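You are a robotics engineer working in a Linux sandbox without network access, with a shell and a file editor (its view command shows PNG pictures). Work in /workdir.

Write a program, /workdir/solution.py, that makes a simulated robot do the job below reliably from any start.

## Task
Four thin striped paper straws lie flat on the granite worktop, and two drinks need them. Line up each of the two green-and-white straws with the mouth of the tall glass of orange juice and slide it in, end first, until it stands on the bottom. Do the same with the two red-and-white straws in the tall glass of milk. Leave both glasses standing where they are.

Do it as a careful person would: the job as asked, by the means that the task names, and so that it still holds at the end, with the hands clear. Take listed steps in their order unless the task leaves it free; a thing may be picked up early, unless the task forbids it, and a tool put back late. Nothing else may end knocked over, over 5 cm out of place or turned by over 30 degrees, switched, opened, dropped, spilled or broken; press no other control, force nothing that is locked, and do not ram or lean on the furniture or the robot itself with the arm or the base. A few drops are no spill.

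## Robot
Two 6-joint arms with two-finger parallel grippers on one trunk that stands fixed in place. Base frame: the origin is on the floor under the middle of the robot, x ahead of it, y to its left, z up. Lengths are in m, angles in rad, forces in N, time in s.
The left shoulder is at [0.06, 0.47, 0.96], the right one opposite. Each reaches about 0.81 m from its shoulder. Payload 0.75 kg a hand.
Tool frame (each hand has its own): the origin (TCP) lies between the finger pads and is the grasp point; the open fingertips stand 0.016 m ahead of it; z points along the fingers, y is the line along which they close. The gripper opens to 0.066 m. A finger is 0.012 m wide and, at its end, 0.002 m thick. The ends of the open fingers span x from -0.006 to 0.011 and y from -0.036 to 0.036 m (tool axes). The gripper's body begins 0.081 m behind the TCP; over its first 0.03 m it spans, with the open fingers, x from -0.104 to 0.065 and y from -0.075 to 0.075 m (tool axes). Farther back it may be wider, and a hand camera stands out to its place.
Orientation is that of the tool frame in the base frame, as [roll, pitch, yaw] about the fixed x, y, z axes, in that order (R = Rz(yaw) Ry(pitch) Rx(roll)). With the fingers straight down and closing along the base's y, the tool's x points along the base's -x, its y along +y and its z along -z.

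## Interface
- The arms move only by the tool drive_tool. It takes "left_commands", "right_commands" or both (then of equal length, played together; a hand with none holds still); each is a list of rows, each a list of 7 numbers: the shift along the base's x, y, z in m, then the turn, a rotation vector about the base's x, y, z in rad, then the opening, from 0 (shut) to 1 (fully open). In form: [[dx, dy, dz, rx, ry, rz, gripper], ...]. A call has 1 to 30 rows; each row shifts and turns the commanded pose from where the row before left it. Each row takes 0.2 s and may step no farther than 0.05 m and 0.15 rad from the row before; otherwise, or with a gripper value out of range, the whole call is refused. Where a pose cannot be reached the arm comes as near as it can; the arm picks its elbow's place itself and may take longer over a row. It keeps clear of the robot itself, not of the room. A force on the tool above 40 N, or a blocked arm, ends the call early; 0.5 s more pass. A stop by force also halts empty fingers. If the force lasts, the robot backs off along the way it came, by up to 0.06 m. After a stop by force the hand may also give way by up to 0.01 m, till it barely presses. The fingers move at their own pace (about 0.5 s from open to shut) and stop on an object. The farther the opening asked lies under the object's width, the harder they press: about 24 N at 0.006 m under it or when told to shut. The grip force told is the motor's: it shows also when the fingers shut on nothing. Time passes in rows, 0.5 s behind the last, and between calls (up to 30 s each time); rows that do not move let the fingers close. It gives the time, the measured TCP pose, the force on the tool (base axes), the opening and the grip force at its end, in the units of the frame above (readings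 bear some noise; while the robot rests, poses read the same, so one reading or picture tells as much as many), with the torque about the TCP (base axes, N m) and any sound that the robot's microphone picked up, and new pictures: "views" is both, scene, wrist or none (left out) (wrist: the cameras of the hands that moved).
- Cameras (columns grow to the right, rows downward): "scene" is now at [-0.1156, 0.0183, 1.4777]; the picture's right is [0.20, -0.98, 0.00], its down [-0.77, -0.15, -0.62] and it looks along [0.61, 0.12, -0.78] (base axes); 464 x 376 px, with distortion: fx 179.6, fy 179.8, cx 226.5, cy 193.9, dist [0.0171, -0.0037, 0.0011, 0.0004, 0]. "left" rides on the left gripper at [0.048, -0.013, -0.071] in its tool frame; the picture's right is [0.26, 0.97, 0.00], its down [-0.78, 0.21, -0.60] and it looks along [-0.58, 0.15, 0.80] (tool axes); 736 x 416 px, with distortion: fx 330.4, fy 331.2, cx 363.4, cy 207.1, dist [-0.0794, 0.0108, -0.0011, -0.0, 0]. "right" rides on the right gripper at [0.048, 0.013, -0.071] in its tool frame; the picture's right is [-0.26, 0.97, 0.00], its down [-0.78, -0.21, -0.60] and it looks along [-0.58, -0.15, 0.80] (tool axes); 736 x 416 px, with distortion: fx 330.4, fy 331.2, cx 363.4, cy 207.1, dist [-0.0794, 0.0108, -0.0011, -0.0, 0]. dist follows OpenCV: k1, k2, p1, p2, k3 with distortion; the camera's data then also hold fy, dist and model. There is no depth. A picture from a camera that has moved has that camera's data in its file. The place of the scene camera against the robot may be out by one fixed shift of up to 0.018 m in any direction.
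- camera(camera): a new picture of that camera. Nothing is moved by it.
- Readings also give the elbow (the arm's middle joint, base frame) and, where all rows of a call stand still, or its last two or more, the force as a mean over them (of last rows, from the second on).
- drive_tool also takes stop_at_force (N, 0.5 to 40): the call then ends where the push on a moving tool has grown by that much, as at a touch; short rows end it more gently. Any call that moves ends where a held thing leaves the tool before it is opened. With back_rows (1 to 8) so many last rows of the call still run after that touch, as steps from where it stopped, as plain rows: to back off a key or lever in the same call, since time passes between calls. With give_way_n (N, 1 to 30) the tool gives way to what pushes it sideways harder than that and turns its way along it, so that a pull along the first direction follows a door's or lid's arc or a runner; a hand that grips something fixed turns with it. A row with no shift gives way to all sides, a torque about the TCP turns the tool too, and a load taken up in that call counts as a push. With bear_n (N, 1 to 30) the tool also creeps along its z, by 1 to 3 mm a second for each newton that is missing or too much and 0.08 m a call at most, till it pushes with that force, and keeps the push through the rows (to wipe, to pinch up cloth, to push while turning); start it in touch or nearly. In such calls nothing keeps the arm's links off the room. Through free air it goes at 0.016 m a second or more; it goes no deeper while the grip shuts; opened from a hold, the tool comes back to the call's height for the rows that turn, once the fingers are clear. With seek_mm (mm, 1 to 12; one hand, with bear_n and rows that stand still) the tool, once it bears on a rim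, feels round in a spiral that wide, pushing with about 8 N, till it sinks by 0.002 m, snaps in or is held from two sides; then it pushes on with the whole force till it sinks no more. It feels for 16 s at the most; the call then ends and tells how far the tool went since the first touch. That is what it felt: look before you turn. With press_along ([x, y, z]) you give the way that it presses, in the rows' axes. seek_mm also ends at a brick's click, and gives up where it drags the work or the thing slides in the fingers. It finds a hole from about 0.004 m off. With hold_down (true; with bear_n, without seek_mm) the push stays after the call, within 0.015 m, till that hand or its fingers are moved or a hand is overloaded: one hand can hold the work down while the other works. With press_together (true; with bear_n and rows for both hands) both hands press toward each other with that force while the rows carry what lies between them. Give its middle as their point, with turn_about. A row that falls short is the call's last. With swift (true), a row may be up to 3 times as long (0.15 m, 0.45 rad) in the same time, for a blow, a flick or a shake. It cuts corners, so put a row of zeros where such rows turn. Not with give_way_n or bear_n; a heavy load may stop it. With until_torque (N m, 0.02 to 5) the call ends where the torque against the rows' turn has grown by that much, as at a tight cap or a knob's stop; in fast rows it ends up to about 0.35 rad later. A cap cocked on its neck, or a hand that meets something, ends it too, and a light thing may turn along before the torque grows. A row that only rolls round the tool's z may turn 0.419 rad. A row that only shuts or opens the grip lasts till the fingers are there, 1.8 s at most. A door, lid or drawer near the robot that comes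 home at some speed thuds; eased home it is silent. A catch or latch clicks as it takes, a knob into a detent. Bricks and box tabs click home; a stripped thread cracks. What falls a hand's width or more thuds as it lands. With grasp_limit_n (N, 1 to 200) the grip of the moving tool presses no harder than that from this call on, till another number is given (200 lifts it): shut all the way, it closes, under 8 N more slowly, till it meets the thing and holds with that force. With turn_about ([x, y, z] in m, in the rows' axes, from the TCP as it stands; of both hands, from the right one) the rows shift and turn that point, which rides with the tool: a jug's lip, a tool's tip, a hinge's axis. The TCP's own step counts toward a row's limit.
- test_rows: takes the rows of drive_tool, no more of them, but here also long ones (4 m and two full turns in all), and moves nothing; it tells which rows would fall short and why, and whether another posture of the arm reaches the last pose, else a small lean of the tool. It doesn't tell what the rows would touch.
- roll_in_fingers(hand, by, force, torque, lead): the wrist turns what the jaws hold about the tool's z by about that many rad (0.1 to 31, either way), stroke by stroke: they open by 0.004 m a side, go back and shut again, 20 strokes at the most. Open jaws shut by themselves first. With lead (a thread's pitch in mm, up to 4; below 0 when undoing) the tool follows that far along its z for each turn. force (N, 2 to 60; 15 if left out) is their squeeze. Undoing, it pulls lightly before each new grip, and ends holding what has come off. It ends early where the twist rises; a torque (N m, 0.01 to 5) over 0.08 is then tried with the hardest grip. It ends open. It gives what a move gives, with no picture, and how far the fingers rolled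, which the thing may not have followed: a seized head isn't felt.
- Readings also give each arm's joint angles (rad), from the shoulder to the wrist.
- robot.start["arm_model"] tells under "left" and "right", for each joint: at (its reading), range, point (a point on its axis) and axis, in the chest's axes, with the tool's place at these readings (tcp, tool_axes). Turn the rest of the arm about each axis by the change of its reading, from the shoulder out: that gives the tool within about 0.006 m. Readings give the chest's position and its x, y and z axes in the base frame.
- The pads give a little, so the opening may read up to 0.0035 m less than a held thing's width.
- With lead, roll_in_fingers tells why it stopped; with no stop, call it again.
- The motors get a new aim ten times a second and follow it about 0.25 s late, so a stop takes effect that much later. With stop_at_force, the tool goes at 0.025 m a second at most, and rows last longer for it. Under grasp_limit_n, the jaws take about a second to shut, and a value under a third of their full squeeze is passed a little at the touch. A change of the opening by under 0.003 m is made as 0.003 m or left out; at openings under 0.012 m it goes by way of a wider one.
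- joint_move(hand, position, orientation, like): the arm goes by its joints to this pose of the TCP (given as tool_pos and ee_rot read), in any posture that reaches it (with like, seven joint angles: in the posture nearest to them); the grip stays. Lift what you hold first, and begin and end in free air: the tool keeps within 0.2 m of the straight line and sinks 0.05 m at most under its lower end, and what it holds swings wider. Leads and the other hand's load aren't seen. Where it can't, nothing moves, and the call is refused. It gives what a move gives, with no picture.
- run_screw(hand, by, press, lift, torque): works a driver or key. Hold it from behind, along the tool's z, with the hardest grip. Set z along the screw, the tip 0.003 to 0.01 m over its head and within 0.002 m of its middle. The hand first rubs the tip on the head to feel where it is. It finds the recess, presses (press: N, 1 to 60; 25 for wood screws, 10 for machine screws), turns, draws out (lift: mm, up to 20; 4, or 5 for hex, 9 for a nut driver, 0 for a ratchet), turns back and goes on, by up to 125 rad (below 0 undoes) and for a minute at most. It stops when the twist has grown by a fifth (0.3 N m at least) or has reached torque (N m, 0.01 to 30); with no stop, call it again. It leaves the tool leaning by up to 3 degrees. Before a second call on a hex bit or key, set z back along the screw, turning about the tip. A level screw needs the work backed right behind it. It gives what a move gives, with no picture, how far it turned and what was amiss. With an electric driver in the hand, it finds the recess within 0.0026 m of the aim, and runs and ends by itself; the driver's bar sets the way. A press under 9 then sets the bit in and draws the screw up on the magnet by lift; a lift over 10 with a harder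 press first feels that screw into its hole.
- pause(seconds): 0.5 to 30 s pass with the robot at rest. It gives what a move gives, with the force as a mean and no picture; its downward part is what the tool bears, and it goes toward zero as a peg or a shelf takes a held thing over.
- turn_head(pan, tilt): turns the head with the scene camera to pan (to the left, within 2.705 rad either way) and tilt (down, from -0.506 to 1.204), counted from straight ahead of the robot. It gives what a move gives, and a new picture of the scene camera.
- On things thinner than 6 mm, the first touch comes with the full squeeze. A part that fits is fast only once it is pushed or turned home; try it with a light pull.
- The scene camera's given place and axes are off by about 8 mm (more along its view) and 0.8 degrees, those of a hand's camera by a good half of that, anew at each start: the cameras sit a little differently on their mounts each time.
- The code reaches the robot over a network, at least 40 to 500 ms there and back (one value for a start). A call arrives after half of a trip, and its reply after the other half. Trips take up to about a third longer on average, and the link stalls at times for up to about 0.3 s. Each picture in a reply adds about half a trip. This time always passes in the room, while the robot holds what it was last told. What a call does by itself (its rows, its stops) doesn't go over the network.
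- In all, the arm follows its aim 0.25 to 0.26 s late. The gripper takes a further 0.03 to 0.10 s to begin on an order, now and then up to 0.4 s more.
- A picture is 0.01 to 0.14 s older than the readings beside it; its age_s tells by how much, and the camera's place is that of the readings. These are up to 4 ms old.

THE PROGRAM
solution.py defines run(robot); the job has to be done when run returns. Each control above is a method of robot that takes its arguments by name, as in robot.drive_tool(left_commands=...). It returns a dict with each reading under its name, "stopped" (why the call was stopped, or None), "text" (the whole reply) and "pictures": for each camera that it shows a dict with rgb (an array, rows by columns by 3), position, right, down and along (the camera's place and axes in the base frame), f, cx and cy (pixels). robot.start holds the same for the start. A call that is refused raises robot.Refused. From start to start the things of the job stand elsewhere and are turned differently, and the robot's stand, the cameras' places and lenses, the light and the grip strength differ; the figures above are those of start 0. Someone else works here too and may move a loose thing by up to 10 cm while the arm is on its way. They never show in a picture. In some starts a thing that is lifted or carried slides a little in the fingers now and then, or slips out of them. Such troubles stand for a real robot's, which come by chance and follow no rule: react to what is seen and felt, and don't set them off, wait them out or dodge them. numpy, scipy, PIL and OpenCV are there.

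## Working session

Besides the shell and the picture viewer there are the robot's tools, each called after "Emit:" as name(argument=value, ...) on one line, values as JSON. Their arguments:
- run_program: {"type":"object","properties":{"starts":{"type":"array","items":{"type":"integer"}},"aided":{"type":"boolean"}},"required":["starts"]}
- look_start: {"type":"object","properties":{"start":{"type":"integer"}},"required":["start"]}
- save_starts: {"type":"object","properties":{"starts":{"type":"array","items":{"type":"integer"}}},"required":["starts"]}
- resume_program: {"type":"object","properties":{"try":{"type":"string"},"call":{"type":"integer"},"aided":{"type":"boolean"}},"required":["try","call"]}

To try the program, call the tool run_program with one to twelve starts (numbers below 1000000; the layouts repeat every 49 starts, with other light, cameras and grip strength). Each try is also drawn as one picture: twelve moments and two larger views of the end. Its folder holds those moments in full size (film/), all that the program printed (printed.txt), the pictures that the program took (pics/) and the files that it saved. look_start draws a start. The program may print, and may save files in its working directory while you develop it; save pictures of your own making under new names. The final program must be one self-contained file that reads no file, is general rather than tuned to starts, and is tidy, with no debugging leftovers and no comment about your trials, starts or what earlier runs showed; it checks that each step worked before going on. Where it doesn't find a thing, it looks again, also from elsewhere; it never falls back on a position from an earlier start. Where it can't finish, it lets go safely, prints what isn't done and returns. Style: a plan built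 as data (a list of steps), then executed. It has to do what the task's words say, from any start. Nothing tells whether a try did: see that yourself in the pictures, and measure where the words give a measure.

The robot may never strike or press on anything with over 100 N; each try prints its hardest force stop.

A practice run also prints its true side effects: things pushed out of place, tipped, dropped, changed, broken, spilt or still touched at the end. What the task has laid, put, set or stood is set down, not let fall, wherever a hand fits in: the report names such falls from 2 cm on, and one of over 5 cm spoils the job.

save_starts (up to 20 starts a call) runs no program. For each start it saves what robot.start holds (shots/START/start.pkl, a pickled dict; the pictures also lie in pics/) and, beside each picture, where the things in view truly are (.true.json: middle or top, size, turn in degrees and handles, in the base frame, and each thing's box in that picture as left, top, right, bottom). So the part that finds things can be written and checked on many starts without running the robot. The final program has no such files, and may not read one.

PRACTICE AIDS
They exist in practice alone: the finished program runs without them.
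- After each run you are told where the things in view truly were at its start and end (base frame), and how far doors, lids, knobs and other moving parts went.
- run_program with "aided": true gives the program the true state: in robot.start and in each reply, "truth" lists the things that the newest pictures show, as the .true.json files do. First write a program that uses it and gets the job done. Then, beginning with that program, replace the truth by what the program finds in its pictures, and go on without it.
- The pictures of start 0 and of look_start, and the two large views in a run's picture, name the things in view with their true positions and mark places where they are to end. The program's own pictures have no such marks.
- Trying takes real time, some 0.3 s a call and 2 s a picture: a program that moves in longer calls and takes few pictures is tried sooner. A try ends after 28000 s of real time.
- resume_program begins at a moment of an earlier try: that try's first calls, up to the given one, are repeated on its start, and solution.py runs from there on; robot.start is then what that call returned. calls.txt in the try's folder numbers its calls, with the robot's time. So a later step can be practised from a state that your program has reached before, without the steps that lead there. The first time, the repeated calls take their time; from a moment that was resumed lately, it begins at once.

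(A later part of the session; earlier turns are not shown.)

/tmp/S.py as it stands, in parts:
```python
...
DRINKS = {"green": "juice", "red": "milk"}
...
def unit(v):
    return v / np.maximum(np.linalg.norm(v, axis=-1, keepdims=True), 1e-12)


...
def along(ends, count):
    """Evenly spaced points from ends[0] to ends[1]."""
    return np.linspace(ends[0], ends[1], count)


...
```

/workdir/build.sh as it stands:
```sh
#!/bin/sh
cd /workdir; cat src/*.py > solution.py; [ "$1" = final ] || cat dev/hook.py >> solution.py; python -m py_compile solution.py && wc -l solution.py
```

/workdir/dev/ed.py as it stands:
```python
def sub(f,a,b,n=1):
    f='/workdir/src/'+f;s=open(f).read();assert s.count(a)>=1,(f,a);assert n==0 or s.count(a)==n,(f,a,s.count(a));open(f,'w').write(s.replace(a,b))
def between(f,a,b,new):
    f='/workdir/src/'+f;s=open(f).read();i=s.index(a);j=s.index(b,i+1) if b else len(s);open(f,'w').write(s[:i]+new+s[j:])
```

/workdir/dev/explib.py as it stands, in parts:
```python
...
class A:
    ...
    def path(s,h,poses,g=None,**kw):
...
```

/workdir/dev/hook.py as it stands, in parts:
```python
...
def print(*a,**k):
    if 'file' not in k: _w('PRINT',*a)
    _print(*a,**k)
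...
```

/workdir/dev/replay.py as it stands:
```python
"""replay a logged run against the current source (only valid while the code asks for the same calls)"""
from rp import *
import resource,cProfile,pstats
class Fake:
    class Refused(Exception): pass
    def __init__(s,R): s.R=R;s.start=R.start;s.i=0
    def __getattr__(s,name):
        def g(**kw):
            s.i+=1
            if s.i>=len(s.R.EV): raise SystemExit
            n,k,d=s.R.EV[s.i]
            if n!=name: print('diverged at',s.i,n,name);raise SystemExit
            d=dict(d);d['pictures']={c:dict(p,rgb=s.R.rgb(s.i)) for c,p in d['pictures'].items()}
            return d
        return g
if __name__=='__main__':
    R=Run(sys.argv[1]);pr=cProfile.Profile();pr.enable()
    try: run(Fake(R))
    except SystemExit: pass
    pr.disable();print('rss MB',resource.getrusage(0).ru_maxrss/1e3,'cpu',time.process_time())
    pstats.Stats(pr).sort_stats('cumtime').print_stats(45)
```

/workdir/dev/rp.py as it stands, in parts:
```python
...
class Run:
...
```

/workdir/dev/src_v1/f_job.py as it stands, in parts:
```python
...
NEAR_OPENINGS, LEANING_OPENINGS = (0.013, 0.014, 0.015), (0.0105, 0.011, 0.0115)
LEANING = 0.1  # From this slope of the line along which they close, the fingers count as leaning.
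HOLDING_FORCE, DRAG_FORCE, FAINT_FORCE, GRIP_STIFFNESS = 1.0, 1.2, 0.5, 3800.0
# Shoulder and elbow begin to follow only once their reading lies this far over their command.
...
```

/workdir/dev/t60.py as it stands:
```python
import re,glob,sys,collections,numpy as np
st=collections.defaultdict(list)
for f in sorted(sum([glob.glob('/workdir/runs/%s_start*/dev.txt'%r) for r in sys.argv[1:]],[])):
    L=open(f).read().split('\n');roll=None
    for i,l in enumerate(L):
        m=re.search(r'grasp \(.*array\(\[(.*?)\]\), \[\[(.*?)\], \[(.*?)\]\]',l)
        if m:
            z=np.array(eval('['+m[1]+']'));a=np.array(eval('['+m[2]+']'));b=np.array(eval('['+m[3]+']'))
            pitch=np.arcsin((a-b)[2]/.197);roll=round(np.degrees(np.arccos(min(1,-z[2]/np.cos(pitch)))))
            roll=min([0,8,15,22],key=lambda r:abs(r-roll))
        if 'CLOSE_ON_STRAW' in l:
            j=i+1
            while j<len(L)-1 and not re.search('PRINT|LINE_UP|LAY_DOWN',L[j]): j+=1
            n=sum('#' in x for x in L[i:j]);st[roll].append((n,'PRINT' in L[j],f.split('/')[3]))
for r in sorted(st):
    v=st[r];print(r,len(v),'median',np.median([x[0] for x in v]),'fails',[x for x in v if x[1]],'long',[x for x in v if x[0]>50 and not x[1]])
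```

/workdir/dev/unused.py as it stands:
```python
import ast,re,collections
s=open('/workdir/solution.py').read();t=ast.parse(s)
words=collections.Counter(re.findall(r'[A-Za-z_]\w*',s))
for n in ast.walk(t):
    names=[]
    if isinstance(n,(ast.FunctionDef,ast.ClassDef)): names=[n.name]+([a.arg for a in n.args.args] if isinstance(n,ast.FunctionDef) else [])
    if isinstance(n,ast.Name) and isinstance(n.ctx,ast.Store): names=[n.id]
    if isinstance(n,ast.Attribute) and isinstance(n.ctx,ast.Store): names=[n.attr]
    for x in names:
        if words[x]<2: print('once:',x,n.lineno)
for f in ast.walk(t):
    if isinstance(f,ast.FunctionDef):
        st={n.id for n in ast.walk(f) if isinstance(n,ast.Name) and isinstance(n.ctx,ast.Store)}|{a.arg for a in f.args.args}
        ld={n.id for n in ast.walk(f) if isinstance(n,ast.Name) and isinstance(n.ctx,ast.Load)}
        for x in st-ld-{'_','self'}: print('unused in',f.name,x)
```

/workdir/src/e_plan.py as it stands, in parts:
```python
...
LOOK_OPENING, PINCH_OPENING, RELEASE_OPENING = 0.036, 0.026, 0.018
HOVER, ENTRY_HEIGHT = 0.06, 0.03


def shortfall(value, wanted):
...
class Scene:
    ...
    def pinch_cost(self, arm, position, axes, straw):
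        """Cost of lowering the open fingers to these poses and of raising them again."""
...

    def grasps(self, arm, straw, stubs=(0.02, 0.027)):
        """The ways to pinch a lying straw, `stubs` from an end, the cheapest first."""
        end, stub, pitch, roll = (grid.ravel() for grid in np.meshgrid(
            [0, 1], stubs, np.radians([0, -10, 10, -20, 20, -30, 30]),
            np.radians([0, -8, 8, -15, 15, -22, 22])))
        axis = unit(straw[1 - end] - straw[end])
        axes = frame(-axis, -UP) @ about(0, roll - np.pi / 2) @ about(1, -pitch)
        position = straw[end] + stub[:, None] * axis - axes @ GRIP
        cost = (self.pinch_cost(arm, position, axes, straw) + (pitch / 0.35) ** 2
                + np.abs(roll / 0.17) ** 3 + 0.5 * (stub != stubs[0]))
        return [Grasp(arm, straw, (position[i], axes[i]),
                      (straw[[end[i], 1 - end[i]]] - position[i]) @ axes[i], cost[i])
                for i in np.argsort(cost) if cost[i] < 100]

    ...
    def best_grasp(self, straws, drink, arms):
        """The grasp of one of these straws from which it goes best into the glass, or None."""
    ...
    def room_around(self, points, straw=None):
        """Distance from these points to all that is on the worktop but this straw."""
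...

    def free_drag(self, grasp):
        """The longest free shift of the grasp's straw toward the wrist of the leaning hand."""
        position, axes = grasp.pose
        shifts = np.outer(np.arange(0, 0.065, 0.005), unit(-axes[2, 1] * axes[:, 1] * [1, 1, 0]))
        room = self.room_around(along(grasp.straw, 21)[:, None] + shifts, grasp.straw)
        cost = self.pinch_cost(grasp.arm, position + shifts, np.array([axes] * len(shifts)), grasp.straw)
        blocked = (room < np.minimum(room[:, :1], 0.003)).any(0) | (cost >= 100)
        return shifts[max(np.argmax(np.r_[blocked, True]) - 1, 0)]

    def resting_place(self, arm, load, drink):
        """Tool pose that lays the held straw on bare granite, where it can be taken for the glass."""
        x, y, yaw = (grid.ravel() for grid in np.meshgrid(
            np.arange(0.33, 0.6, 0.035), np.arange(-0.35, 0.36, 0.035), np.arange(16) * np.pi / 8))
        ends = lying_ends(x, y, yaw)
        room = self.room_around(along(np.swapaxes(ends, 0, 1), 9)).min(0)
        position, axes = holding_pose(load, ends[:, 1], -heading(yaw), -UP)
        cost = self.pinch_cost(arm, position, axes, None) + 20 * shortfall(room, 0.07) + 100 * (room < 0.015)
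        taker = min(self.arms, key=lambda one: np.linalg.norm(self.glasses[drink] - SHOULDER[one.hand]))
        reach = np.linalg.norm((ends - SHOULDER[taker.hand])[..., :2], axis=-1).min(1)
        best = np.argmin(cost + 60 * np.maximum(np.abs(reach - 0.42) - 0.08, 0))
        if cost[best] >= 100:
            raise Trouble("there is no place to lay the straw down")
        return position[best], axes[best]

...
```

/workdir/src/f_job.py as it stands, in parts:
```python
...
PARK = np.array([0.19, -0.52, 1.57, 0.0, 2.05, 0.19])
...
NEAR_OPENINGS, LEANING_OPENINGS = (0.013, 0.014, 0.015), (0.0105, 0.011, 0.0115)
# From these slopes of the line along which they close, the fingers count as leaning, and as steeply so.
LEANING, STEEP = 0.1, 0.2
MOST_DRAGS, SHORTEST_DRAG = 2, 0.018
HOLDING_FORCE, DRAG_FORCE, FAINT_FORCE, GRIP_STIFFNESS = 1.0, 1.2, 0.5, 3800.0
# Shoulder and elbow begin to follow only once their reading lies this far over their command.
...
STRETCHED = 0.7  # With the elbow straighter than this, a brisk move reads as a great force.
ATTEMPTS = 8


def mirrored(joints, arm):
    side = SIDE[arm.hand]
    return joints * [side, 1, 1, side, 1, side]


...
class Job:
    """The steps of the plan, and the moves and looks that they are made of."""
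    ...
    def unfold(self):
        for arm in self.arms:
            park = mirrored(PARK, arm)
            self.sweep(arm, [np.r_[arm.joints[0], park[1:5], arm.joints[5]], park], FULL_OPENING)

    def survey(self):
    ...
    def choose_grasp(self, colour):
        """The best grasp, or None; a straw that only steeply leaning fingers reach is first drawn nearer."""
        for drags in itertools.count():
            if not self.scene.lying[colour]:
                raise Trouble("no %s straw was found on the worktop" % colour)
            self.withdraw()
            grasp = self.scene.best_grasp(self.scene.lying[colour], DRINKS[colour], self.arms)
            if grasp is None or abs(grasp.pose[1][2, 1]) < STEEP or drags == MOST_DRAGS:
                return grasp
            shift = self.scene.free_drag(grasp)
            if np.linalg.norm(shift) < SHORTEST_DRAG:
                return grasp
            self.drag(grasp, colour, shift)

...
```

```bash
cd /workdir; cat > /tmp/e3.py <<'EOF'
import sys; sys.path.insert(0,'dev')
from ed import *
sub('e_plan.py','''    def grasps(self, arm, straw, stubs=(0.02, 0.027)):
        """The ways to pinch a lying straw, `stubs` from an end, the cheapest first."""
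''','''    def grasps(self, arm, straw, stubs=(0.02, 0.027), shift=0.0):
        """The ways to pinch a lying straw, `stubs` from an end, the cheapest first were it so shifted."""
''')
sub('e_plan.py','''self.pinch_cost(arm, position, axes, straw) + (pitch''','''self.pinch_cost(arm, position + shift, axes, straw) + (pitch''')
between('e_plan.py','    def free_drag','    def resting_place','''    def best_drag(self, grasp):
        """The free shift of a straw, toward the leaning hand's wrist, that eases its pinch most, or None."""
        arm, straw, (position, axes) = grasp.arm, grasp.straw, grasp.pose
        direction = unit(-axes[2, 1] * axes[:, 1] * [1, 1, 0])
        points = along(straw, 21)
        least_room = np.minimum(self.room_around(points, straw), 0.003)
        best, lowest = None, grasp.cost - 0.2
        for length in np.arange(0.005, 0.065, 0.005):
            shift = length * direction
            if ((self.room_around(points + shift, straw) < least_room).any()
                    or self.pinch_cost(arm, position + shift, axes, straw) >= 100):
                break
            later = self.grasps(arm, straw, shift=DRAG_SHARE * shift)
            if length > SHORTEST_DRAG and later and later[0].cost - length < lowest:
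                best, lowest = shift, later[0].cost - length
        return best

''')
sub('e_plan.py','''HOVER, ENTRY_HEIGHT = 0.06, 0.03
''','''HOVER, ENTRY_HEIGHT = 0.06, 0.03
SHORTEST_DRAG, DRAG_SHARE = 0.018, 0.7  # The soft arm drags a straw by only this share of its command.
''')
sub('f_job.py','''# From these slopes of the line along which they close, the fingers count as leaning, and as steeply so.
LEANING, STEEP = 0.1, 0.2
MOST_DRAGS, SHORTEST_DRAG = 2, 0.018
''','''LEANING = 0.1  # From this slope of the line along which they close, the fingers count as leaning.
''')
sub('f_job.py','ATTEMPTS = 8\n','ATTEMPTS, MOST_DRAGS = 8, 3\n')
sub('f_job.py','only steeply leaning fingers reach','only leaning fingers reach well')
sub('f_job.py','< STEEP or drags','< LEANING or drags')
sub('f_job.py','''            shift = self.scene.free_drag(grasp)
            if np.linalg.norm(shift) < SHORTEST_DRAG:
''','''            shift = self.scene.best_drag(grasp)
            if shift is None:
''')
EOF
python /tmp/e3.py; ./build.sh; awk 'length>110' src/*.py; cat > dev/t61.py <<'EOF'
from replay import *
import time
for name,colour in (('044_start8','red'),('044_start22','red'),('044_start27','green'),('044_start21','green')):
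    R=Run(name);job=Job(Fake(R));job.unfold();job.survey();sc=job.scene
    for a in job.arms: a.read_joints=mirrored(PARK,a)
    for colour in DRINKS:
      for s in sc.lying[colour]:
        g=sc.best_grasp([s],DRINKS[colour],job.arms);p,A=g.pose
        if abs(A[2,1])>.1:
            t=time.process_time();print(name,colour,'roll',np.degrees(np.arcsin(A[2,1])).round(),g.cost,sc.best_drag(g),time.process_time()-t)
EOF
cd dev; timeout 500 python t61.py
```

```text
1698 solution.py
044_start8 red roll -22.0 17.461704250641485 [-0.0436 -0.0113 -0.    ] 0.08039755400000015
044_start22 red roll 15.0 5.622540542077182 [-0.0295 -0.027  -0.    ] 0.07196592100000032
044_start27 green roll 22.0 12.418331238196075 [-0.004   0.0599 -0.    ] 0.11203807200000071
044_start21 green roll -15.0 4.735997185794478 [-0.004   0.0599 -0.    ] 0.10507920199999887
```

Emit:
run_program(starts=[253,266,267,272,276,287,293,302,321,336], aided=true)

```text
start 253: the program ran to its end; ended at 529 s after 379 calls; force stops 0; side effects: none; picture: runs/046_start253/film.png
truly, at the start (base frame, m): paper straw middle [0.508, 0.178, 0.903], turned -98.0 degrees; glass top [0.619, 0.117, 0.914], turned -104.0 degrees; paper straw middle [0.402, 0.104, 0.903], turned -122.0 degrees; paper straw middle [0.537, -0.185, 0.903], turned 67.0 degrees; glass top [0.513, -0.029, 0.914], turned 175.0 degrees; paper straw middle [0.633, -0.127, 0.903], turned -76.0 degrees; tall glass middle [0.513, -0.029, 0.975], turned 175.0 degrees; dial middle [0.61, -0.33, 0.948], turned to 0.0 degrees (shut 0.0, open 355.0); tall glass middle [0.619, 0.117, 0.975], turned -104.0 degrees; top island storage unit drawer middle [0.502, -0.12, 0.78], slid to 0.0 (shut 0.0, open 0.475);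 kitchen timer middle [0.61, -0.33, 0.917], turned -80.0 degrees
truly, at the end (base frame, m): paper straw middle [0.61, 0.106, 1.01], turned 71.0 degrees; glass top [0.619, 0.117, 0.914], turned -104.0 degrees; paper straw middle [0.633, 0.111, 1.01], turned -13.0 degrees; paper straw middle [0.528, -0.022, 1.01], turned -165.0 degrees; glass top [0.513, -0.029, 0.914], turned 176.0 degrees; paper straw middle [0.498, -0.023, 1.01], turned 127.0 degrees
truly, parts that move: dial turns from 0 (shut) to 355 (open) degrees: 0 at the start, 0 to 0 on the way, 0 at the end; top island storage unit drawer slides from 0 (shut) to 475 (open) mm: 0 at the start, 0 to 0 on the way, 0 at the end; kitchen scale tare button slides from 0 (shut) to 2 (open) mm: -0 at the start, -0 to -0 on the way, -0 at the end; second island storage unit drawer slides from 0 (shut) to 475 (open) mm: 0 at the start, 0 to 0 on the way, 0 at the end; peeler swivel turns from -30 (shut) to 30 (open) degrees: 18.7 at the start, 18.7 to 18.7 on the way, 18.7 at the end; third island storage unit drawer slides from 0 (shut) to 475 (open) mm: 0 at the start, 0 to 0 on the way, 0 at the end

start 266: the program ran to its end; ended at 451 s after 333 calls; force stops 0; side effects: none; picture: runs/046_start266/film.png
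truly, at the start (base frame, m): paper straw middle [0.514, 0.031, 0.903], turned 4.0 degrees; glass top [0.636, -0.097, 0.914], turned -30.0 degrees; paper straw middle [0.325, 0.118, 0.903], turned 76.0 degrees; paper straw middle [0.347, -0.122, 0.903], turned 88.0 degrees; glass top [0.434, -0.08, 0.914], turned -132.0 degrees; paper straw middle [0.583, -0.308, 0.903], turned -170.0 degrees; tall glass middle [0.434, -0.08, 0.975], turned -132.0 degrees; tall glass middle [0.636, -0.097, 0.975], turned -30.0 degrees; top island storage unit drawer middle [0.502, -0.22, 0.78], slid to 0.0 (shut 0.0, open 0.475); dial middle [0.61, -0.43, 0.948], turned to 0.0 degrees (shut 0.0, open 355.0); kitchen timer middle [0.61, -0.43, 0.917], turned -80.0 degrees
truly, at the end (base frame, m): paper straw middle [0.626, -0.089, 1.009], turned -50.0 degrees; glass top [0.636, -0.097, 0.914], turned -30.0 degrees; paper straw middle [0.652, -0.092, 1.011], turned -167.0 degrees; paper straw middle [0.448, -0.071, 1.011], turned -152.0 degrees; glass top [0.434, -0.08, 0.914], turned -132.0 degrees; paper straw middle [0.435, -0.093, 1.009], turned -66.0 degrees
truly, parts that move: top island storage unit drawer slides from 0 (shut) to 475 (open) mm: 0 at the start, 0 to 0 on the way, 0 at the end; dial turns from 0 (shut) to 355 (open) degrees: 0 at the start, 0 to 0 on the way, 0 at the end; kitchen scale tare button slides from 0 (shut) to 2 (open) mm: -0 at the start, -0 to -0 on the way, -0 at the end; second island storage unit drawer slides from 0 (shut) to 475 (open) mm: 0 at the start, 0 to 0 on the way, 0 at the end; right island crockery cupboard door turns from 0 (shut) to 108 (open) degrees: 0 at the start, 0 to 0 on the way, 0 at the end; peeler swivel turns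 from -30 (shut) to 30 (open) degrees: 18.7 at the start, 18.7 to 18.7 on the way, 18.7 at the end; third island storage unit drawer slides from 0 (shut) to 475 (open) mm: 0 at the start, 0 to 0 on the way, 0 at the end

start 267: the program ran to its end; ended at 565 s after 431 calls; force stops 0; side effects: none; picture: runs/046_start267/film.png
truly, at the start (base frame, m): paper straw middle [0.48, 0.318, 0.903], turned -97.0 degrees; glass top [0.62, 0.219, 0.914], turned 106.0 degrees; paper straw middle [0.406, 0.313, 0.903], turned -94.0 degrees; paper straw middle [0.401, 0.006, 0.903], turned -69.0 degrees; glass top [0.586, 0.051, 0.914], turned -117.0 degrees; paper straw middle [0.614, -0.157, 0.903], turned 133.0 degrees; tall glass middle [0.586, 0.051, 0.975], turned -117.0 degrees; top island storage unit drawer middle [0.502, -0.07, 0.78], slid to 0.0 (shut 0.0, open 0.475); tall glass middle [0.62, 0.219, 0.975], turned 106.0 degrees; dial middle [0.61, -0.28, 0.948], turned to 0.0 degrees (shut 0.0, open 355.0); kitchen timer middle [0.61, -0.28, 0.917], turned -80.0 degrees
truly, at the end (base frame, m): paper straw middle [0.635, 0.214, 1.01], turned 3.0 degrees; glass top [0.62, 0.219, 0.914], turned 106.0 degrees; paper straw middle [0.608, 0.208, 1.01], turned -110.0 degrees; paper straw middle [0.602, 0.051, 1.011], turned -173.0 degrees; glass top [0.586, 0.051, 0.914], turned -117.0 degrees; paper straw middle [0.578, 0.043, 1.008], turned -104.0 degrees
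truly, parts that move: top island storage unit drawer slides from 0 (shut) to 475 (open) mm: 0 at the start, 0 to 0 on the way, 0 at the end; dial turns from 0 (shut) to 355 (open) degrees: 0 at the start, 0 to 0 on the way, 0 at the end; kitchen scale tare button slides from 0 (shut) to 2 (open) mm: -0 at the start, -0 to -0 on the way, -0 at the end; peeler swivel turns from -30 (shut) to 30 (open) degrees: 18.7 at the start, 18.7 to 18.7 on the way, 18.7 at the end; second island storage unit drawer slides from 0 (shut) to 475 (open) mm: 0 at the start, 0 to 0 on the way, 0 at the end

start 272: the program ran to its end; ended at 445 s after 319 calls; force stops 0; side effects: none; picture: runs/046_start272/film.png
truly, at the start (base frame, m): paper straw middle [0.532, 0.154, 0.903], turned -176.0 degrees; glass top [0.469, 0.094, 0.914], turned -169.0 degrees; paper straw middle [0.323, 0.222, 0.903], turned 111.0 degrees; paper straw middle [0.293, -0.123, 0.903], turned 102.0 degrees; glass top [0.512, 0.003, 0.914], turned -170.0 degrees; paper straw middle [0.432, -0.281, 0.903], turned 94.0 degrees; tall glass middle [0.469, 0.094, 0.975], turned -169.0 degrees; tall glass middle [0.512, 0.003, 0.975], turned -170.0 degrees; top island storage unit drawer middle [0.502, -0.12, 0.78], slid to 0.0 (shut 0.0, open 0.475); dial middle [0.61, -0.33, 0.948], turned to 0.0 degrees (shut 0.0, open 355.0)
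truly, at the end (base frame, m): paper straw middle [0.459, 0.106, 1.01], turned -91.0 degrees; glass top [0.469, 0.094, 0.914], turned -169.0 degrees; paper straw middle [0.484, 0.087, 1.011], turned -26.0 degrees; paper straw middle [0.52, 0.018, 1.011], turned -119.0 degrees; glass top [0.512, 0.003, 0.914], turned -170.0 degrees; paper straw middle [0.507, -0.015, 1.011], turned -143.0 degrees
truly, parts that move: top island storage unit drawer slides from 0 (shut) to 475 (open) mm: 0 at the start, 0 to 0 on the way, 0 at the end; dial turns from 0 (shut) to 355 (open) degrees: 0 at the start, 0 to 0 on the way, 0 at the end; kitchen scale tare button slides from 0 (shut) to 2 (open) mm: -0 at the start, -0 to -0 on the way, -0 at the end; right island crockery cupboard door turns from 0 (shut) to 108 (open) degrees: 0 at the start, 0 to 0 on the way, 0 at the end; peeler swivel turns from -30 (shut) to 30 (open) degrees: 18.7 at the start, 18.7 to 18.7 on the way, 18.7 at the end; second island storage unit drawer slides from 0 (shut) to 475 (open) mm: 0 at the start, 0 to 0 on the way, 0 at the end

start 276: the program ran to its end; ended at 533 s after 339 calls; force stops 0; side effects: none; picture: runs/046_start276/film.png
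truly, at the start (base frame, m): paper straw middle [0.511, 0.231, 0.903], turned 114.0 degrees; glass top [0.675, 0.147, 0.914], turned 27.0 degrees; paper straw middle [0.515, 0.057, 0.903], turned 39.0 degrees; paper straw middle [0.46, -0.119, 0.903], turned -38.0 degrees; glass top [0.658, -0.026, 0.914], turned -91.0 degrees; paper straw middle [0.596, -0.235, 0.903], turned 11.0 degrees; tall glass middle [0.658, -0.026, 0.975], turned -91.0 degrees
truly, at the end (base frame, m): paper straw middle [0.689, 0.14, 1.01], turned -15.0 degrees; glass top [0.675, 0.147, 0.914], turned 27.0 degrees; paper straw middle [0.658, 0.149, 1.011], turned 31.0 degrees; paper straw middle [0.674, -0.022, 1.011], turned -162.0 degrees; glass top [0.658, -0.026, 0.914], turned -91.0 degrees; paper straw middle [0.643, -0.033, 1.01], turned 70.0 degrees
truly, parts that move: dial turns from 0 (shut) to 355 (open) degrees: 0 at the start, 0 to 0 on the way, 0 at the end; right island crockery cupboard door turns from 0 (shut) to 108 (open) degrees: 0 at the start, 0 to 0 on the way, 0 at the end; top island storage unit drawer slides from 0 (shut) to 475 (open) mm: 0 at the start, 0 to 0 on the way, 0 at the end; peeler swivel turns from -30 (shut) to 30 (open) degrees: 18.7 at the start, 18.7 to 18.7 on the way, 18.7 at the end; second island storage unit drawer slides from 0 (shut) to 475 (open) mm: 0 at the start, 0 to 0 on the way, 0 at the end; kitchen scale tare button slides from 0 (shut) to 2 (open) mm: -0 at the start, -0 to -0 on the way, -0 at the end

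start 287: the program ran to its end; ended at 572 s after 348 calls; force stops 0; side effects: none; picture: runs/046_start287/film.png
truly, at the start (base frame, m): paper straw middle [0.56, 0.241, 0.903], turned 174.0 degrees; glass top [0.577, 0.039, 0.914], turned -4.0 degrees; paper straw middle [0.362, 0.089, 0.903], turned -159.0 degrees; paper straw middle [0.465, -0.227, 0.903], turned -2.0 degrees; glass top [0.427, -0.12, 0.914], turned -119.0 degrees; paper straw middle [0.5, -0.18, 0.903], turned 0.0 degrees; tall glass middle [0.427, -0.12, 0.975], turned -119.0 degrees; tall glass middle [0.577, 0.039, 0.975], turned -4.0 degrees; top island storage unit drawer middle [0.502, -0.12, 0.78], slid to 0.0 (shut 0.0, open 0.475); dial middle [0.61, -0.33, 0.948], turned to 0.0 degrees (shut 0.0, open 355.0); kitchen timer middle [0.61, -0.33, 0.917], turned -80.0 degrees
truly, at the end (base frame, m): paper straw middle [0.593, 0.034, 1.011], turned -10.0 degrees; glass top [0.577, 0.039, 0.914], turned -4.0 degrees; paper straw middle [0.565, 0.028, 1.01], turned -108.0 degrees; paper straw middle [0.442, -0.112, 1.011], turned 23.0 degrees; glass top [0.427, -0.12, 0.914], turned -119.0 degrees; paper straw middle [0.416, -0.131, 1.009], turned -90.0 degrees
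truly, parts that move: top island storage unit drawer slides from 0 (shut) to 475 (open) mm: 0 at the start, 0 to 0 on the way, 0 at the end; dial turns from 0 (shut) to 355 (open) degrees: 0 at the start, 0 to 0 on the way, 0 at the end; kitchen scale tare button slides from 0 (shut) to 2 (open) mm: -0 at the start, -0 to -0 on the way, -0 at the end; peeler swivel turns from -30 (shut) to 30 (open) degrees: 18.7 at the start, 18.7 to 18.7 on the way, 18.7 at the end; second island storage unit drawer slides from 0 (shut) to 475 (open) mm: 0 at the start, 0 to 0 on the way, 0 at the end; third island storage unit drawer slides from 0 (shut) to 475 (open) mm: 0 at the start, 0 to 0 on the way, 0 at the end

start 293: the program ran to its end; ended at 481 s after 317 calls; force stops 0; side effects: none; picture: runs/046_start293/film.png
truly, at the start (base frame, m): paper straw middle [0.552, 0.19, 0.903], turned 23.0 degrees; glass top [0.526, 0.045, 0.914], turned -93.0 degrees; paper straw middle [0.356, 0.285, 0.903], turned -140.0 degrees; paper straw middle [0.437, 0.019, 0.903], turned -82.0 degrees; glass top [0.538, -0.115, 0.914], turned -5.0 degrees; paper straw middle [0.452, -0.276, 0.903], turned -120.0 degrees; tall glass middle [0.538, -0.115, 0.975], turned -5.0 degrees; tall glass middle [0.526, 0.045, 0.975], turned -93.0 degrees; top island storage unit drawer middle [0.502, -0.12, 0.78], slid to 0.0 (shut 0.0, open 0.475); dial middle [0.61, -0.33, 0.948], turned to 0.0 degrees (shut 0.0, open 355.0); top island utensil unit drawer middle [0.503, 0.98, 0.78], slid to 0.0 (shut 0.0, open 0.475); kitchen timer middle [0.61, -0.33, 0.917], turned -80.0 degrees
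truly, at the end (base frame, m): paper straw middle [0.518, 0.033, 1.009], turned 70.0 degrees; glass top [0.526, 0.045, 0.914], turned -93.0 degrees; paper straw middle [0.54, 0.036, 1.011], turned -14.0 degrees; paper straw middle [0.527, -0.125, 1.01], turned -110.0 degrees; glass top [0.538, -0.115, 0.914], turned -5.0 degrees; paper straw middle [0.554, -0.115, 1.011], turned 1.0 degrees
truly, parts that move: top island storage unit drawer slides from 0 (shut) to 475 (open) mm: 0 at the start, 0 to 0 on the way, 0 at the end; dial turns from 0 (shut) to 355 (open) degrees: 0 at the start, 0 to 0 on the way, 0 at the end; top island utensil unit drawer slides from 0 (shut) to 475 (open) mm: 0 at the start, 0 to 0 on the way, 0 at the end; kitchen scale tare button slides from 0 (shut) to 2 (open) mm: -0 at the start, -0 to -0 on the way, -0 at the end; right island crockery cupboard door turns from 0 (shut) to 108 (open) degrees: 0 at the start, 0 to 0 on the way, 0 at the end; second island storage unit drawer slides from 0 (shut) to 475 (open) mm: 0 at the start, 0 to 0 on the way, 0 at the end

start 302: the program ran to its end; ended at 722 s after 494 calls; force stops 0; side effects: none; picture: runs/046_start302/film.png
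truly, at the start (base frame, m): paper straw middle [0.508, 0.178, 0.903], turned -98.0 degrees; glass top [0.619, 0.117, 0.914], turned -104.0 degrees; paper straw middle [0.402, 0.104, 0.903], turned -122.0 degrees; paper straw middle [0.537, -0.185, 0.903], turned 66.0 degrees; glass top [0.513, -0.029, 0.914], turned 175.0 degrees; paper straw middle [0.633, -0.127, 0.903], turned -76.0 degrees; tall glass middle [0.513, -0.029, 0.975], turned 175.0 degrees; tall glass middle [0.619, 0.117, 0.975], turned -104.0 degrees; top island storage unit drawer middle [0.502, -0.12, 0.78], slid to 0.0 (shut 0.0, open 0.475); dial middle [0.61, -0.33, 0.948], turned to 0.0 degrees (shut 0.0, open 355.0); kitchen timer middle [0.61, -0.33, 0.917], turned -80.0 degrees
truly, at the end (base frame, m): paper straw middle [0.608, 0.106, 1.01], turned 74.0 degrees; glass top [0.619, 0.117, 0.914], turned -104.0 degrees; paper straw middle [0.635, 0.113, 1.011], turned -4.0 degrees; paper straw middle [0.528, -0.023, 1.011], turned -169.0 degrees; glass top [0.513, -0.029, 0.914], turned 175.0 degrees; paper straw middle [0.495, -0.03, 1.011], turned 145.0 degrees
truly, parts that move: top island storage unit drawer slides from 0 (shut) to 475 (open) mm: 0 at the start, 0 to 0 on the way, 0 at the end; dial turns from 0 (shut) to 355 (open) degrees: 0 at the start, 0 to 0 on the way, 0 at the end; kitchen scale tare button slides from 0 (shut) to 2 (open) mm: -0 at the start, -0 to -0 on the way, -0 at the end; second island storage unit drawer slides from 0 (shut) to 475 (open) mm: 0 at the start, 0 to 0 on the way, 0 at the end; peeler swivel turns from -30 (shut) to 30 (open) degrees: 18.7 at the start, 18.7 to 18.7 on the way, 18.7 at the end; third island storage unit drawer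 slides from 0 (shut) to 475 (open) mm: 0 at the start, 0 to 0 on the way, 0 at the end
stand red straw 2 in the milk: the fingers missed the straw

start 321: the program ran to its end; ended at 638 s after 423 calls; force stops 0; side effects: none; picture: runs/046_start321/film.png
truly, at the start (base frame, m): paper straw middle [0.532, 0.154, 0.903], turned -176.0 degrees; glass top [0.469, 0.094, 0.914], turned -169.0 degrees; paper straw middle [0.323, 0.222, 0.903], turned 111.0 degrees; paper straw middle [0.293, -0.123, 0.903], turned 102.0 degrees; glass top [0.512, 0.003, 0.914], turned -170.0 degrees; paper straw middle [0.432, -0.281, 0.903], turned 94.0 degrees; tall glass middle [0.512, 0.003, 0.975], turned -170.0 degrees; tall glass middle [0.469, 0.094, 0.975], turned -169.0 degrees; top island storage unit drawer middle [0.502, -0.12, 0.78], slid to 0.0 (shut 0.0, open 0.475); top island utensil unit drawer middle [0.502, 0.98, 0.78], slid to 0.0 (shut 0.0, open 0.475)
truly, at the end (base frame, m): paper straw middle [0.463, 0.082, 1.009], turned 78.0 degrees; glass top [0.469, 0.094, 0.914], turned -169.0 degrees; paper straw middle [0.485, 0.089, 1.011], turned -5.0 degrees; paper straw middle [0.52, 0.018, 1.011], turned -117.0 degrees; glass top [0.512, 0.003, 0.914], turned -170.0 degrees; paper straw middle [0.507, -0.012, 1.01], turned -71.0 degrees
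truly, parts that move: top island storage unit drawer slides from 0 (shut) to 475 (open) mm: 0 at the start, 0 to 0 on the way, 0 at the end; top island utensil unit drawer slides from 0 (shut) to 475 (open) mm: 0 at the start, 0 to 0 on the way, 0 at the end; dial turns from 0 (shut) to 355 (open) degrees: 0 at the start, 0 to 0 on the way, 0 at the end; kitchen scale tare button slides from 0 (shut) to 2 (open) mm: -0 at the start, -0 to -0 on the way, -0 at the end; right island crockery cupboard door turns from 0 (shut) to 108 (open) degrees: 0 at the start, 0 to 0 on the way, 0 at the end; peeler swivel turns from -30 (shut) to 30 (open) degrees: 18.7 at the start, 18.7 to 18.7 on the way, 18.7 at the end; second island storage unit drawer slides from 0 (shut) to 475 (open) mm: 0 at the start, 0 to 0 on the way, 0 at the end; third island storage unit drawer slides from 0 (shut) to 475 (open) mm: 0 at the start, 0 to 0 on the way, 0 at the end
stand green straw 2 in the juice: the straw is not seen standing in the glass

start 336: the program ran to its end; ended at 493 s after 376 calls; force stops 0; side effects: none; picture: runs/046_start336/film.png
truly, at the start (base frame, m): paper straw middle [0.56, 0.241, 0.903], turned 174.0 degrees; glass top [0.577, 0.039, 0.914], turned -4.0 degrees; paper straw middle [0.362, 0.089, 0.903], turned -159.0 degrees; paper straw middle [0.465, -0.227, 0.903], turned -2.0 degrees; glass top [0.427, -0.12, 0.914], turned -119.0 degrees; paper straw middle [0.5, -0.18, 0.903], turned 0.0 degrees; tall glass middle [0.427, -0.12, 0.975], turned -119.0 degrees; tall glass middle [0.577, 0.039, 0.975], turned -4.0 degrees; top island storage unit drawer middle [0.502, -0.12, 0.78], slid to 0.0 (shut 0.0, open 0.475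); banana peel middle [0.682, 0.484, 0.936], turned -90.0 degrees; dial middle [0.61, -0.33, 0.948], turned to 0.0 degrees (shut 0.0, open 355.0); kitchen timer middle [0.61, -0.33, 0.917], turned -80.0 degrees; top island utensil unit drawer middle [0.503, 0.98, 0.78], slid to 0.0 (shut 0.0, open 0.475); carrot middle [0.769, 0.716, 0.914], turned 164.0 degrees; carrot end middle [0.757, 0.678, 0.91], turned -93.0 degrees
truly, at the end (base frame, m): paper straw middle [0.594, 0.041, 1.011], turned -1.0 degrees; glass top [0.577, 0.039, 0.914], turned -4.0 degrees; paper straw middle [0.561, 0.044, 1.01], turned 123.0 degrees; paper straw middle [0.444, -0.117, 1.011], turned 7.0 degrees; glass top [0.427, -0.12, 0.914], turned -119.0 degrees; paper straw middle [0.416, -0.131, 1.009], turned -98.0 degrees
truly, parts that move: top island storage unit drawer slides from 0 (shut) to 475 (open) mm: 0 at the start, 0 to 0 on the way, 0 at the end; dial turns from 0 (shut) to 355 (open) degrees: 0 at the start, 0 to 0 on the way, 0 at the end; top island utensil unit drawer slides from 0 (shut) to 475 (open) mm: 0 at the start, 0 to 0 on the way, 0 at the end; kitchen scale tare button slides from 0 (shut) to 2 (open) mm: -0 at the start, -0 to -0 on the way, -0 at the end; peeler swivel turns from -30 (shut) to 30 (open) degrees: 18.7 at the start, 18.7 to 18.7 on the way, 18.7 at the end; second island storage unit drawer slides from 0 (shut) to 475 (open) mm: 0 at the start, 0 to 0 on the way, 0 at the end; third island storage unit drawer slides from 0 (shut) to 475 (open) mm: 0 at the start, 0 to 0 on the way, 0 at the end
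```

```bash
cd /workdir; python dev/t60.py 046; for s in 253 266 267 272 276 287 293 302 321 336; do echo == $s; grep "DRAG\|   grasp\|PRINT\|REPLY" runs/046_start$s/dev.txt | grep -v "float64(0.0)" | cut -c1-125; done; grep -n "CHECK_STANDING\|find_standing\|PRINT\|INSPECT" runs/046_start321/dev.txt | cut -c1-260
```

```text
0 34 median 22.0 fails [] long [(53, False, '046_start253'), (57, False, '046_start267'), (55, False, '046_start276'), (76, False, '046_start336')]
8 3 median 17.0 fails [] long []
15 4 median 62.5 fails [(116, True, '046_start302')] long [(76, False, '046_start267')]
== 253
 158.3    grasp ('left', np.float64(0.4), array([0.515 , 0.2546, 0.916 ]), array([-0.,  0., -1.]), [[0.022, 0.0, 0.013], [-0.
 368.5    grasp ('right', np.float64(16.93), array([ 0.6477, -0.2019,  0.9152]), array([ 0.3138,  0.2604, -0.9131]), [[0.0217
 368.5 DRAG ['red']
 404.2    grasp ('right', np.float64(4.57), array([ 0.5921, -0.2151,  0.915 ]), array([ 0.2903, -0.1043, -0.9513]), [[0.0217,
== 266
  75.8    grasp ('right', np.float64(0.25), array([0.3071, 0.0421, 0.9161]), array([ 0.0421,  0.1685, -0.9848]), [[0.0217, -0
 147.8    grasp ('left', np.float64(5.26), array([0.4466, 0.0327, 0.9157]), array([ 0.1894, -0.2434, -0.9513]), [[0.0286, 0.0
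 147.8 DRAG ['green']
 278.4    grasp ('right', np.float64(0.27), array([ 0.3471, -0.1991,  0.9161]), array([ 0.0062,  0.1735, -0.9848]), [[0.0217,
 369.6    grasp ('right', np.float64(0.42), array([ 0.5139, -0.3165,  0.9155]), array([-0.1708, -0.0313, -0.9848]), [[0.0217,
== 267
 376.7    grasp ('right', np.float64(5.61), array([ 0.5574, -0.102 ,  0.9155]), array([ 0.4101, -0.0894, -0.9077]), [[0.0208,
 376.7 DRAG ['red']
 412.4    grasp ('right', np.float64(3.9), array([ 0.5416, -0.1191,  0.9157]), array([ 0.3055,  0.0426, -0.9513]), [[0.0217, 
== 272
 141.9    grasp ('left', np.float64(12.44), array([0.6169, 0.1665, 0.9145]), array([ 0.1988, -0.356 , -0.9131]), [[0.0217, 0.
 141.9 DRAG ['green']
 179.0    grasp ('left', np.float64(1.52), array([0.6062, 0.2051, 0.9153]), array([ 0.1857, -0.1203, -0.9752]), [[0.0217, -0.
 179.0 DRAG ['green']
 219.4    grasp ('left', np.float64(1.09), array([0.6044, 0.2128, 0.9153]), array([ 0.1836, -0.1233, -0.9752]), [[0.0217, 0.0
== 276
 160.4    grasp ('left', np.float64(3.71), array([0.4527, 0.0134, 0.9156]), array([ 0.1622, -0.2017, -0.9659]), [[0.022, 0.0,
 160.4 DRAG ['green']
 198.7    grasp ('left', np.float64(0.06), array([0.4144, 0.0522, 0.916 ]), array([ 0., -0., -1.]), [[0.022, -0.0, 0.013], [-
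 420.8    grasp ('right', np.float64(0.25), array([ 0.5174, -0.2459,  0.9161]), array([ 0.1708,  0.0311, -0.9848]), [[0.0217,
== 287
 341.4    grasp ('right', np.float64(2.85), array([ 0.5684, -0.1839,  0.9153]), array([ 0.1748,  0.1355, -0.9752]), [[0.0217,
 341.4 DRAG ['red']
 382.3    grasp ('right', np.float64(1.32), array([ 0.5725, -0.207 ,  0.9153]), array([ 0.1836,  0.1234, -0.9752]), [[0.0217,
 382.3 DRAG ['red']
 422.4    grasp ('right', np.float64(0.83), array([ 0.5696, -0.2176,  0.9159]), array([ 0.0122,  0.1386, -0.9903]), [[0.022, 
== 293
 165.1    grasp ('left', np.float64(0.85), array([0.4827, 0.1579, 0.9159]), array([ 0.0536, -0.1285, -0.9903]), [[0.022, -0.0
 165.1 DRAG ['green']
 267.4    grasp ('right', np.float64(0.25), array([ 0.4122, -0.3447,  0.9155]), array([-0.0872, -0.1502, -0.9848]), [[0.0217,
 341.0    grasp ('left', np.float64(0.98), array([0.4227, 0.0925, 0.916 ]), array([ 0.1599, -0.1529, -0.9752]), [[0.0217, -0.
 341.0 DRAG ['red']
== 302
 168.9    grasp ('left', np.float64(0.4), array([0.5159, 0.2564, 0.916 ]), array([-0.,  0., -1.]), [[0.022, -0.0, 0.013], [-0
 376.8    grasp ('right', np.float64(19.01), array([ 0.6474, -0.1964,  0.915 ]), array([ 0.2561,  0.4187, -0.8713]), [[0.0274
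 376.8 DRAG ['red']
 412.2    grasp ('right', np.float64(7.83), array([ 0.624 , -0.2084,  0.9157]), array([ 0.2092,  0.2266, -0.9513]), [[0.0217,
 576.6 PRINT stand red straw 2 in the milk: the fingers missed the straw
 584.2    grasp ('right', np.float64(10.83), array([ 0.624 , -0.2084,  0.9157]), array([ 0.2092,  0.2266, -0.9513]), [[0.0217
== 321
 159.1    grasp ('left', np.float64(8.71), array([0.6106, 0.164 , 0.9141]), array([ 0.3581, -0.2189, -0.9077]), [[0.0208, 0.0
 159.1 DRAG ['green']
 197.3    grasp ('left', np.float64(1.49), array([0.6058, 0.2055, 0.9153]), array([ 0.183 , -0.1242, -0.9752]), [[0.0217, 0.0
 197.3 DRAG ['green']
 236.2    grasp ('left', np.float64(0.84), array([0.5971, 0.2135, 0.9153]), array([ 0.1886, -0.1156, -0.9752]), [[0.0217, 0.0
 236.2 DRAG ['green']
 282.5    grasp ('left', np.float64(0.48), array([0.5989, 0.2398, 0.9155]), array([ 0.1724,  0.0205, -0.9848]), [[0.0217, 0.0
 395.4 PRINT stand green straw 2 in the juice: the straw is not seen standing in the glass
 518.7    grasp ('right', np.float64(0.69), array([ 0.4352, -0.1978,  0.9161]), array([ 0.0127, -0.1732, -0.9848]), [[0.0217,
== 336
 373.3    grasp ('right', np.float64(2.56), array([ 0.5708, -0.1826,  0.9153]), array([ 0.1743,  0.1362, -0.9752]), [[0.0217,
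 373.3 DRAG ['red']
 407.1    grasp ('right', np.float64(1.01), array([ 0.5707, -0.1963,  0.9153]), array([ 0.175 ,  0.1353, -0.9752]), [[0.0217,
146: 146.4 CHECK_STANDING ['green', 1]
151: 146.4    find_standing [84, 85] green -> [[[0.4693, 0.0926, 0.9146], [0.5134, 0.0892, 1.1066]]]
449: 395.4 CHECK_STANDING ['green', 2]
456: 395.4    find_standing [243, 244] green -> []
457: 395.4 PRINT stand green straw 2 in the juice: the straw is not seen standing in the glass
459: 395.4 INSPECT_GLASS ['green']
471: 404.1    find_standing [246, 248] green -> [[[0.4705, 0.0926, 0.9186], [0.5141, 0.0892, 1.1107]], [[0.4741, 0.1092, 0.9172], [0.4644, 0.055, 1.1064]]]
618: 507.2 CHECK_STANDING ['red', 1]
627: 507.2    find_standing [327, 328] red -> [[[0.5169, -0.0006, 0.9203], [0.5382, 0.0387, 1.1122]]]
791: 617.3 CHECK_STANDING ['red', 2]
802: 617.3    find_standing [412, 413] red -> [[[0.5068, 0.012, 0.916], [0.5222, -0.0347, 1.1068]], [[0.5169, -0.003, 0.9149], [0.5363, 0.0386, 1.1065]]]
803: 617.3 INSPECT_GLASS ['green']
819: 622.6    find_standing [415, 417] green -> [[[0.4739, 0.0921, 0.9293], [0.517, 0.0897, 1.1215]], [[0.4749, 0.1093, 0.9183], [0.4638, 0.0561, 1.1076]]]
820: 622.6 INSPECT_GLASS ['red']
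836: 627.4    find_standing [419, 421] red -> [[[0.506, 0.0139, 0.9157], [0.5251, -0.0355, 1.1054]], [[0.5185, 0.0007, 0.9197], [0.5397, 0.0405, 1.1115]]]
```

```bash
cd /workdir; ./build.sh final; python dev/unused.py; awk 'length>110' solution.py; python -m pyflakes solution.py 2>&1 | head; diff dev/final_v1.py solution.py; grep -n "open(\|truth\|pickle\|import" solution.py
```

```text
1630 solution.py
once: run 1626
python3.13: No module named pyflakes
166a167
>         self.posture = list(reply[self.hand + "_joint angles"])
725a727
> SHORTEST_DRAG, DRAG_SHARE = 0.018, 0.7  # The soft arm drags a straw by only this share of its command.
888,889c890,891
<     def grasps(self, arm, straw, stubs=(0.02, 0.027)):
<         """The ways to pinch a lying straw, `stubs` from an end, the cheapest first."""
---
>     def grasps(self, arm, straw, stubs=(0.02, 0.027), shift=0.0):
>         """The ways to pinch a lying straw, `stubs` from an end, the cheapest first were it so shifted."""
896c898
<         cost = (self.pinch_cost(arm, position, axes, straw) + (pitch / 0.35) ** 2
---
>         cost = (self.pinch_cost(arm, position + shift, axes, straw) + (pitch / 0.35) ** 2
962a965,991
>     def room_around(self, points, straw=None):
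>         """Distance from these points to all that is on the worktop but this straw."""
>         room = map_lookup(self.worktop.room, points)
>         for other in itertools.chain(*self.lying.values()):
>             if other is not straw:
>                 room = np.minimum(room, distance_to_segment(points, other))
>         for mouth in self.glasses.values():
>             room = np.minimum(room, np.linalg.norm((points - mouth)[..., :2], axis=-1) - GLASS_RADIUS)
>         return room
> 
>     def best_drag(self, grasp):
>         """The free shift of a straw, toward the leaning hand's wrist, that eases its pinch most, or None."""
>         arm, straw, (position, axes) = grasp.arm, grasp.straw, grasp.pose
>         direction = unit(-axes[2, 1] * axes[:, 1] * [1, 1, 0])
>         points = along(straw, 21)
>         least_room = np.minimum(self.room_around(points, straw), 0.003)
>         best, lowest = None, grasp.cost - 0.2
>         for length in np.arange(0.005, 0.065, 0.005):
>             shift = length * direction
>             if ((self.room_around(points + shift, straw) < least_room).any()
>                     or self.pinch_cost(arm, position + shift, axes, straw) >= 100):
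>                 break
>             later = self.grasps(arm, straw, shift=DRAG_SHARE * shift)
>             if length > SHORTEST_DRAG and later and later[0].cost - length < lowest:
>                 best, lowest = shift, later[0].cost - length
>         return best
> 
968,973c997
<         points = along(np.swapaxes(ends, 0, 1), 9)
<         room = map_lookup(self.worktop.room, points).min(0)
<         for other in itertools.chain(*self.lying.values()):
<             room = np.minimum(room, distance_to_segment(points, other).min(0))
<         for mouth in self.glasses.values():
<             room = np.minimum(room, np.linalg.norm((points - mouth)[..., :2], axis=-1).min(0) - 0.05)
---
>         room = self.room_around(along(np.swapaxes(ends, 0, 1), 9)).min(0)
975c999
<         cost = self.pinch_cost(arm, position, axes, None) + 20 * shortfall(room, 0.06) + 100 * (room < 0.01)
---
>         cost = self.pinch_cost(arm, position, axes, None) + 20 * shortfall(room, 0.07) + 100 * (room < 0.015)
1040c1064
< PINCH_WIDTH, AIM_STEP, PINCH_TRIES, PINCH_FAULTS = 0.0055, 0.002, 45, 8
---
> PINCH_WIDTH, LOOSE_WIDTH, AIM_STEP, PINCH_TRIES, PINCH_FAULTS = 0.0055, 0.0057, 0.002, 45, 8
1048c1072
< ATTEMPTS = 8
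---
> ATTEMPTS, MOST_DRAGS = 8, 3
1097,1098c1121
<                       orientation=Rotation.from_matrix(axes).as_euler("xyz").tolist(),
<                       like=np.insert(arm.sent, 2, 0).tolist())
---
>                       orientation=Rotation.from_matrix(axes).as_euler("xyz").tolist(), like=arm.posture)
1210a1234,1239
>     def narrow(self, arm, narrowest):
>         """Close the fingers to the one aim that lies within a step over this opening."""
>         aim = narrowest + (2 * arm.opening - narrowest) % AIM_STEP
>         with contextlib.suppress(Trouble):  # A grip that grazes the straw is told as a loss.
>             self.grip(arm, min(max(aim + 0.0008, PINCH_WIDTH), arm.opening - 0.0032))
> 
1221,1224c1250
<             narrowest = PINCH_WIDTH - 0.001 if squared and not dragging else PINCH_WIDTH + 0.0002
<             aim = narrowest + (2 * arm.opening - narrowest) % AIM_STEP
<             with contextlib.suppress(Trouble):  # A grip that grazes the straw is told as a loss.
<                 self.grip(arm, min(max(aim + 0.0008, PINCH_WIDTH), arm.opening - 0.0032))
---
>             self.narrow(arm, PINCH_WIDTH - 0.001 if squared and not dragging else LOOSE_WIDTH)
1381a1408,1421
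>     def choose_grasp(self, colour):
>         """The best grasp, or None; a straw that only leaning fingers reach well is first drawn nearer."""
>         for drags in itertools.count():
>             if not self.scene.lying[colour]:
>                 raise Trouble("no %s straw was found on the worktop" % colour)
>             self.withdraw()
>             grasp = self.scene.best_grasp(self.scene.lying[colour], DRINKS[colour], self.arms)
>             if grasp is None or abs(grasp.pose[1][2, 1]) < LEANING or drags == MOST_DRAGS:
>                 return grasp
>             shift = self.scene.best_drag(grasp)
>             if shift is None:
>                 return grasp
>             self.drag(grasp, colour, shift)
> 
1387,1391c1427
<         scene, straws = self.scene, self.scene.lying[colour]
<         if not straws:
<             raise Trouble("no %s straw was found on the worktop" % colour)
<         self.withdraw()
<         grasp = scene.best_grasp(straws, DRINKS[colour], self.arms)
---
>         grasp = self.choose_grasp(colour)
1395,1396c1431,1432
<         grasps = [grasp for arm in self.arms for straw in straws
<                   for grasp in scene.grasps(arm, straw, (0.03, 0.06, 0.09))]
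---
>         grasps = [grasp for arm in self.arms for straw in self.scene.lying[colour]
>                   for grasp in self.scene.grasps(arm, straw, (0.03, 0.06, 0.09))]
1403c1439,1440
<     def pinch(self, grasp, colour):
---
>     def straddle(self, grasp, colour):
>         """Set the fingers down on either side of the straw; gives the pose that this takes."""
1418a1456,1474
>         return position, axes
> 
>     def drag(self, grasp, colour, shift):
>         """Draw a straw over the worktop, loose between the fingers."""
>         arm, scene = grasp.arm, self.scene
>         self.straddle(grasp, colour)
>         self.narrow(arm, LOOSE_WIDTH)
>         rows = [(shift / 15).tolist() + [0, 0, 0, arm.asked_opening / FULL_OPENING]] * 15
>         self.move(arm, "drive_tool", bear_n=2, press_along=[0, 0, -1], **{arm.hand + "_commands": rows})
>         arm.sent, arm.anchored = arm.read_joints, False
>         self.grip(arm, NEAR_OPENINGS[0])
>         self.rise(arm, HOVER + 0.01)
>         scene.failed_pinches.pop()
>         swept = np.r_[along(grasp.straw, 6), along(grasp.straw + shift, 6)]
>         self.note_lying([self.look_at(arm, swept)], colour)
> 
>     def pinch(self, grasp, colour):
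>         arm, scene = grasp.arm, self.scene
>         position, axes = self.straddle(grasp, colour)
8:import contextlib
9:import copy
10:import functools
11:import itertools
12:from dataclasses import dataclass
14:import cv2
15:import numpy as np
16:from scipy.spatial.transform import Rotation
```

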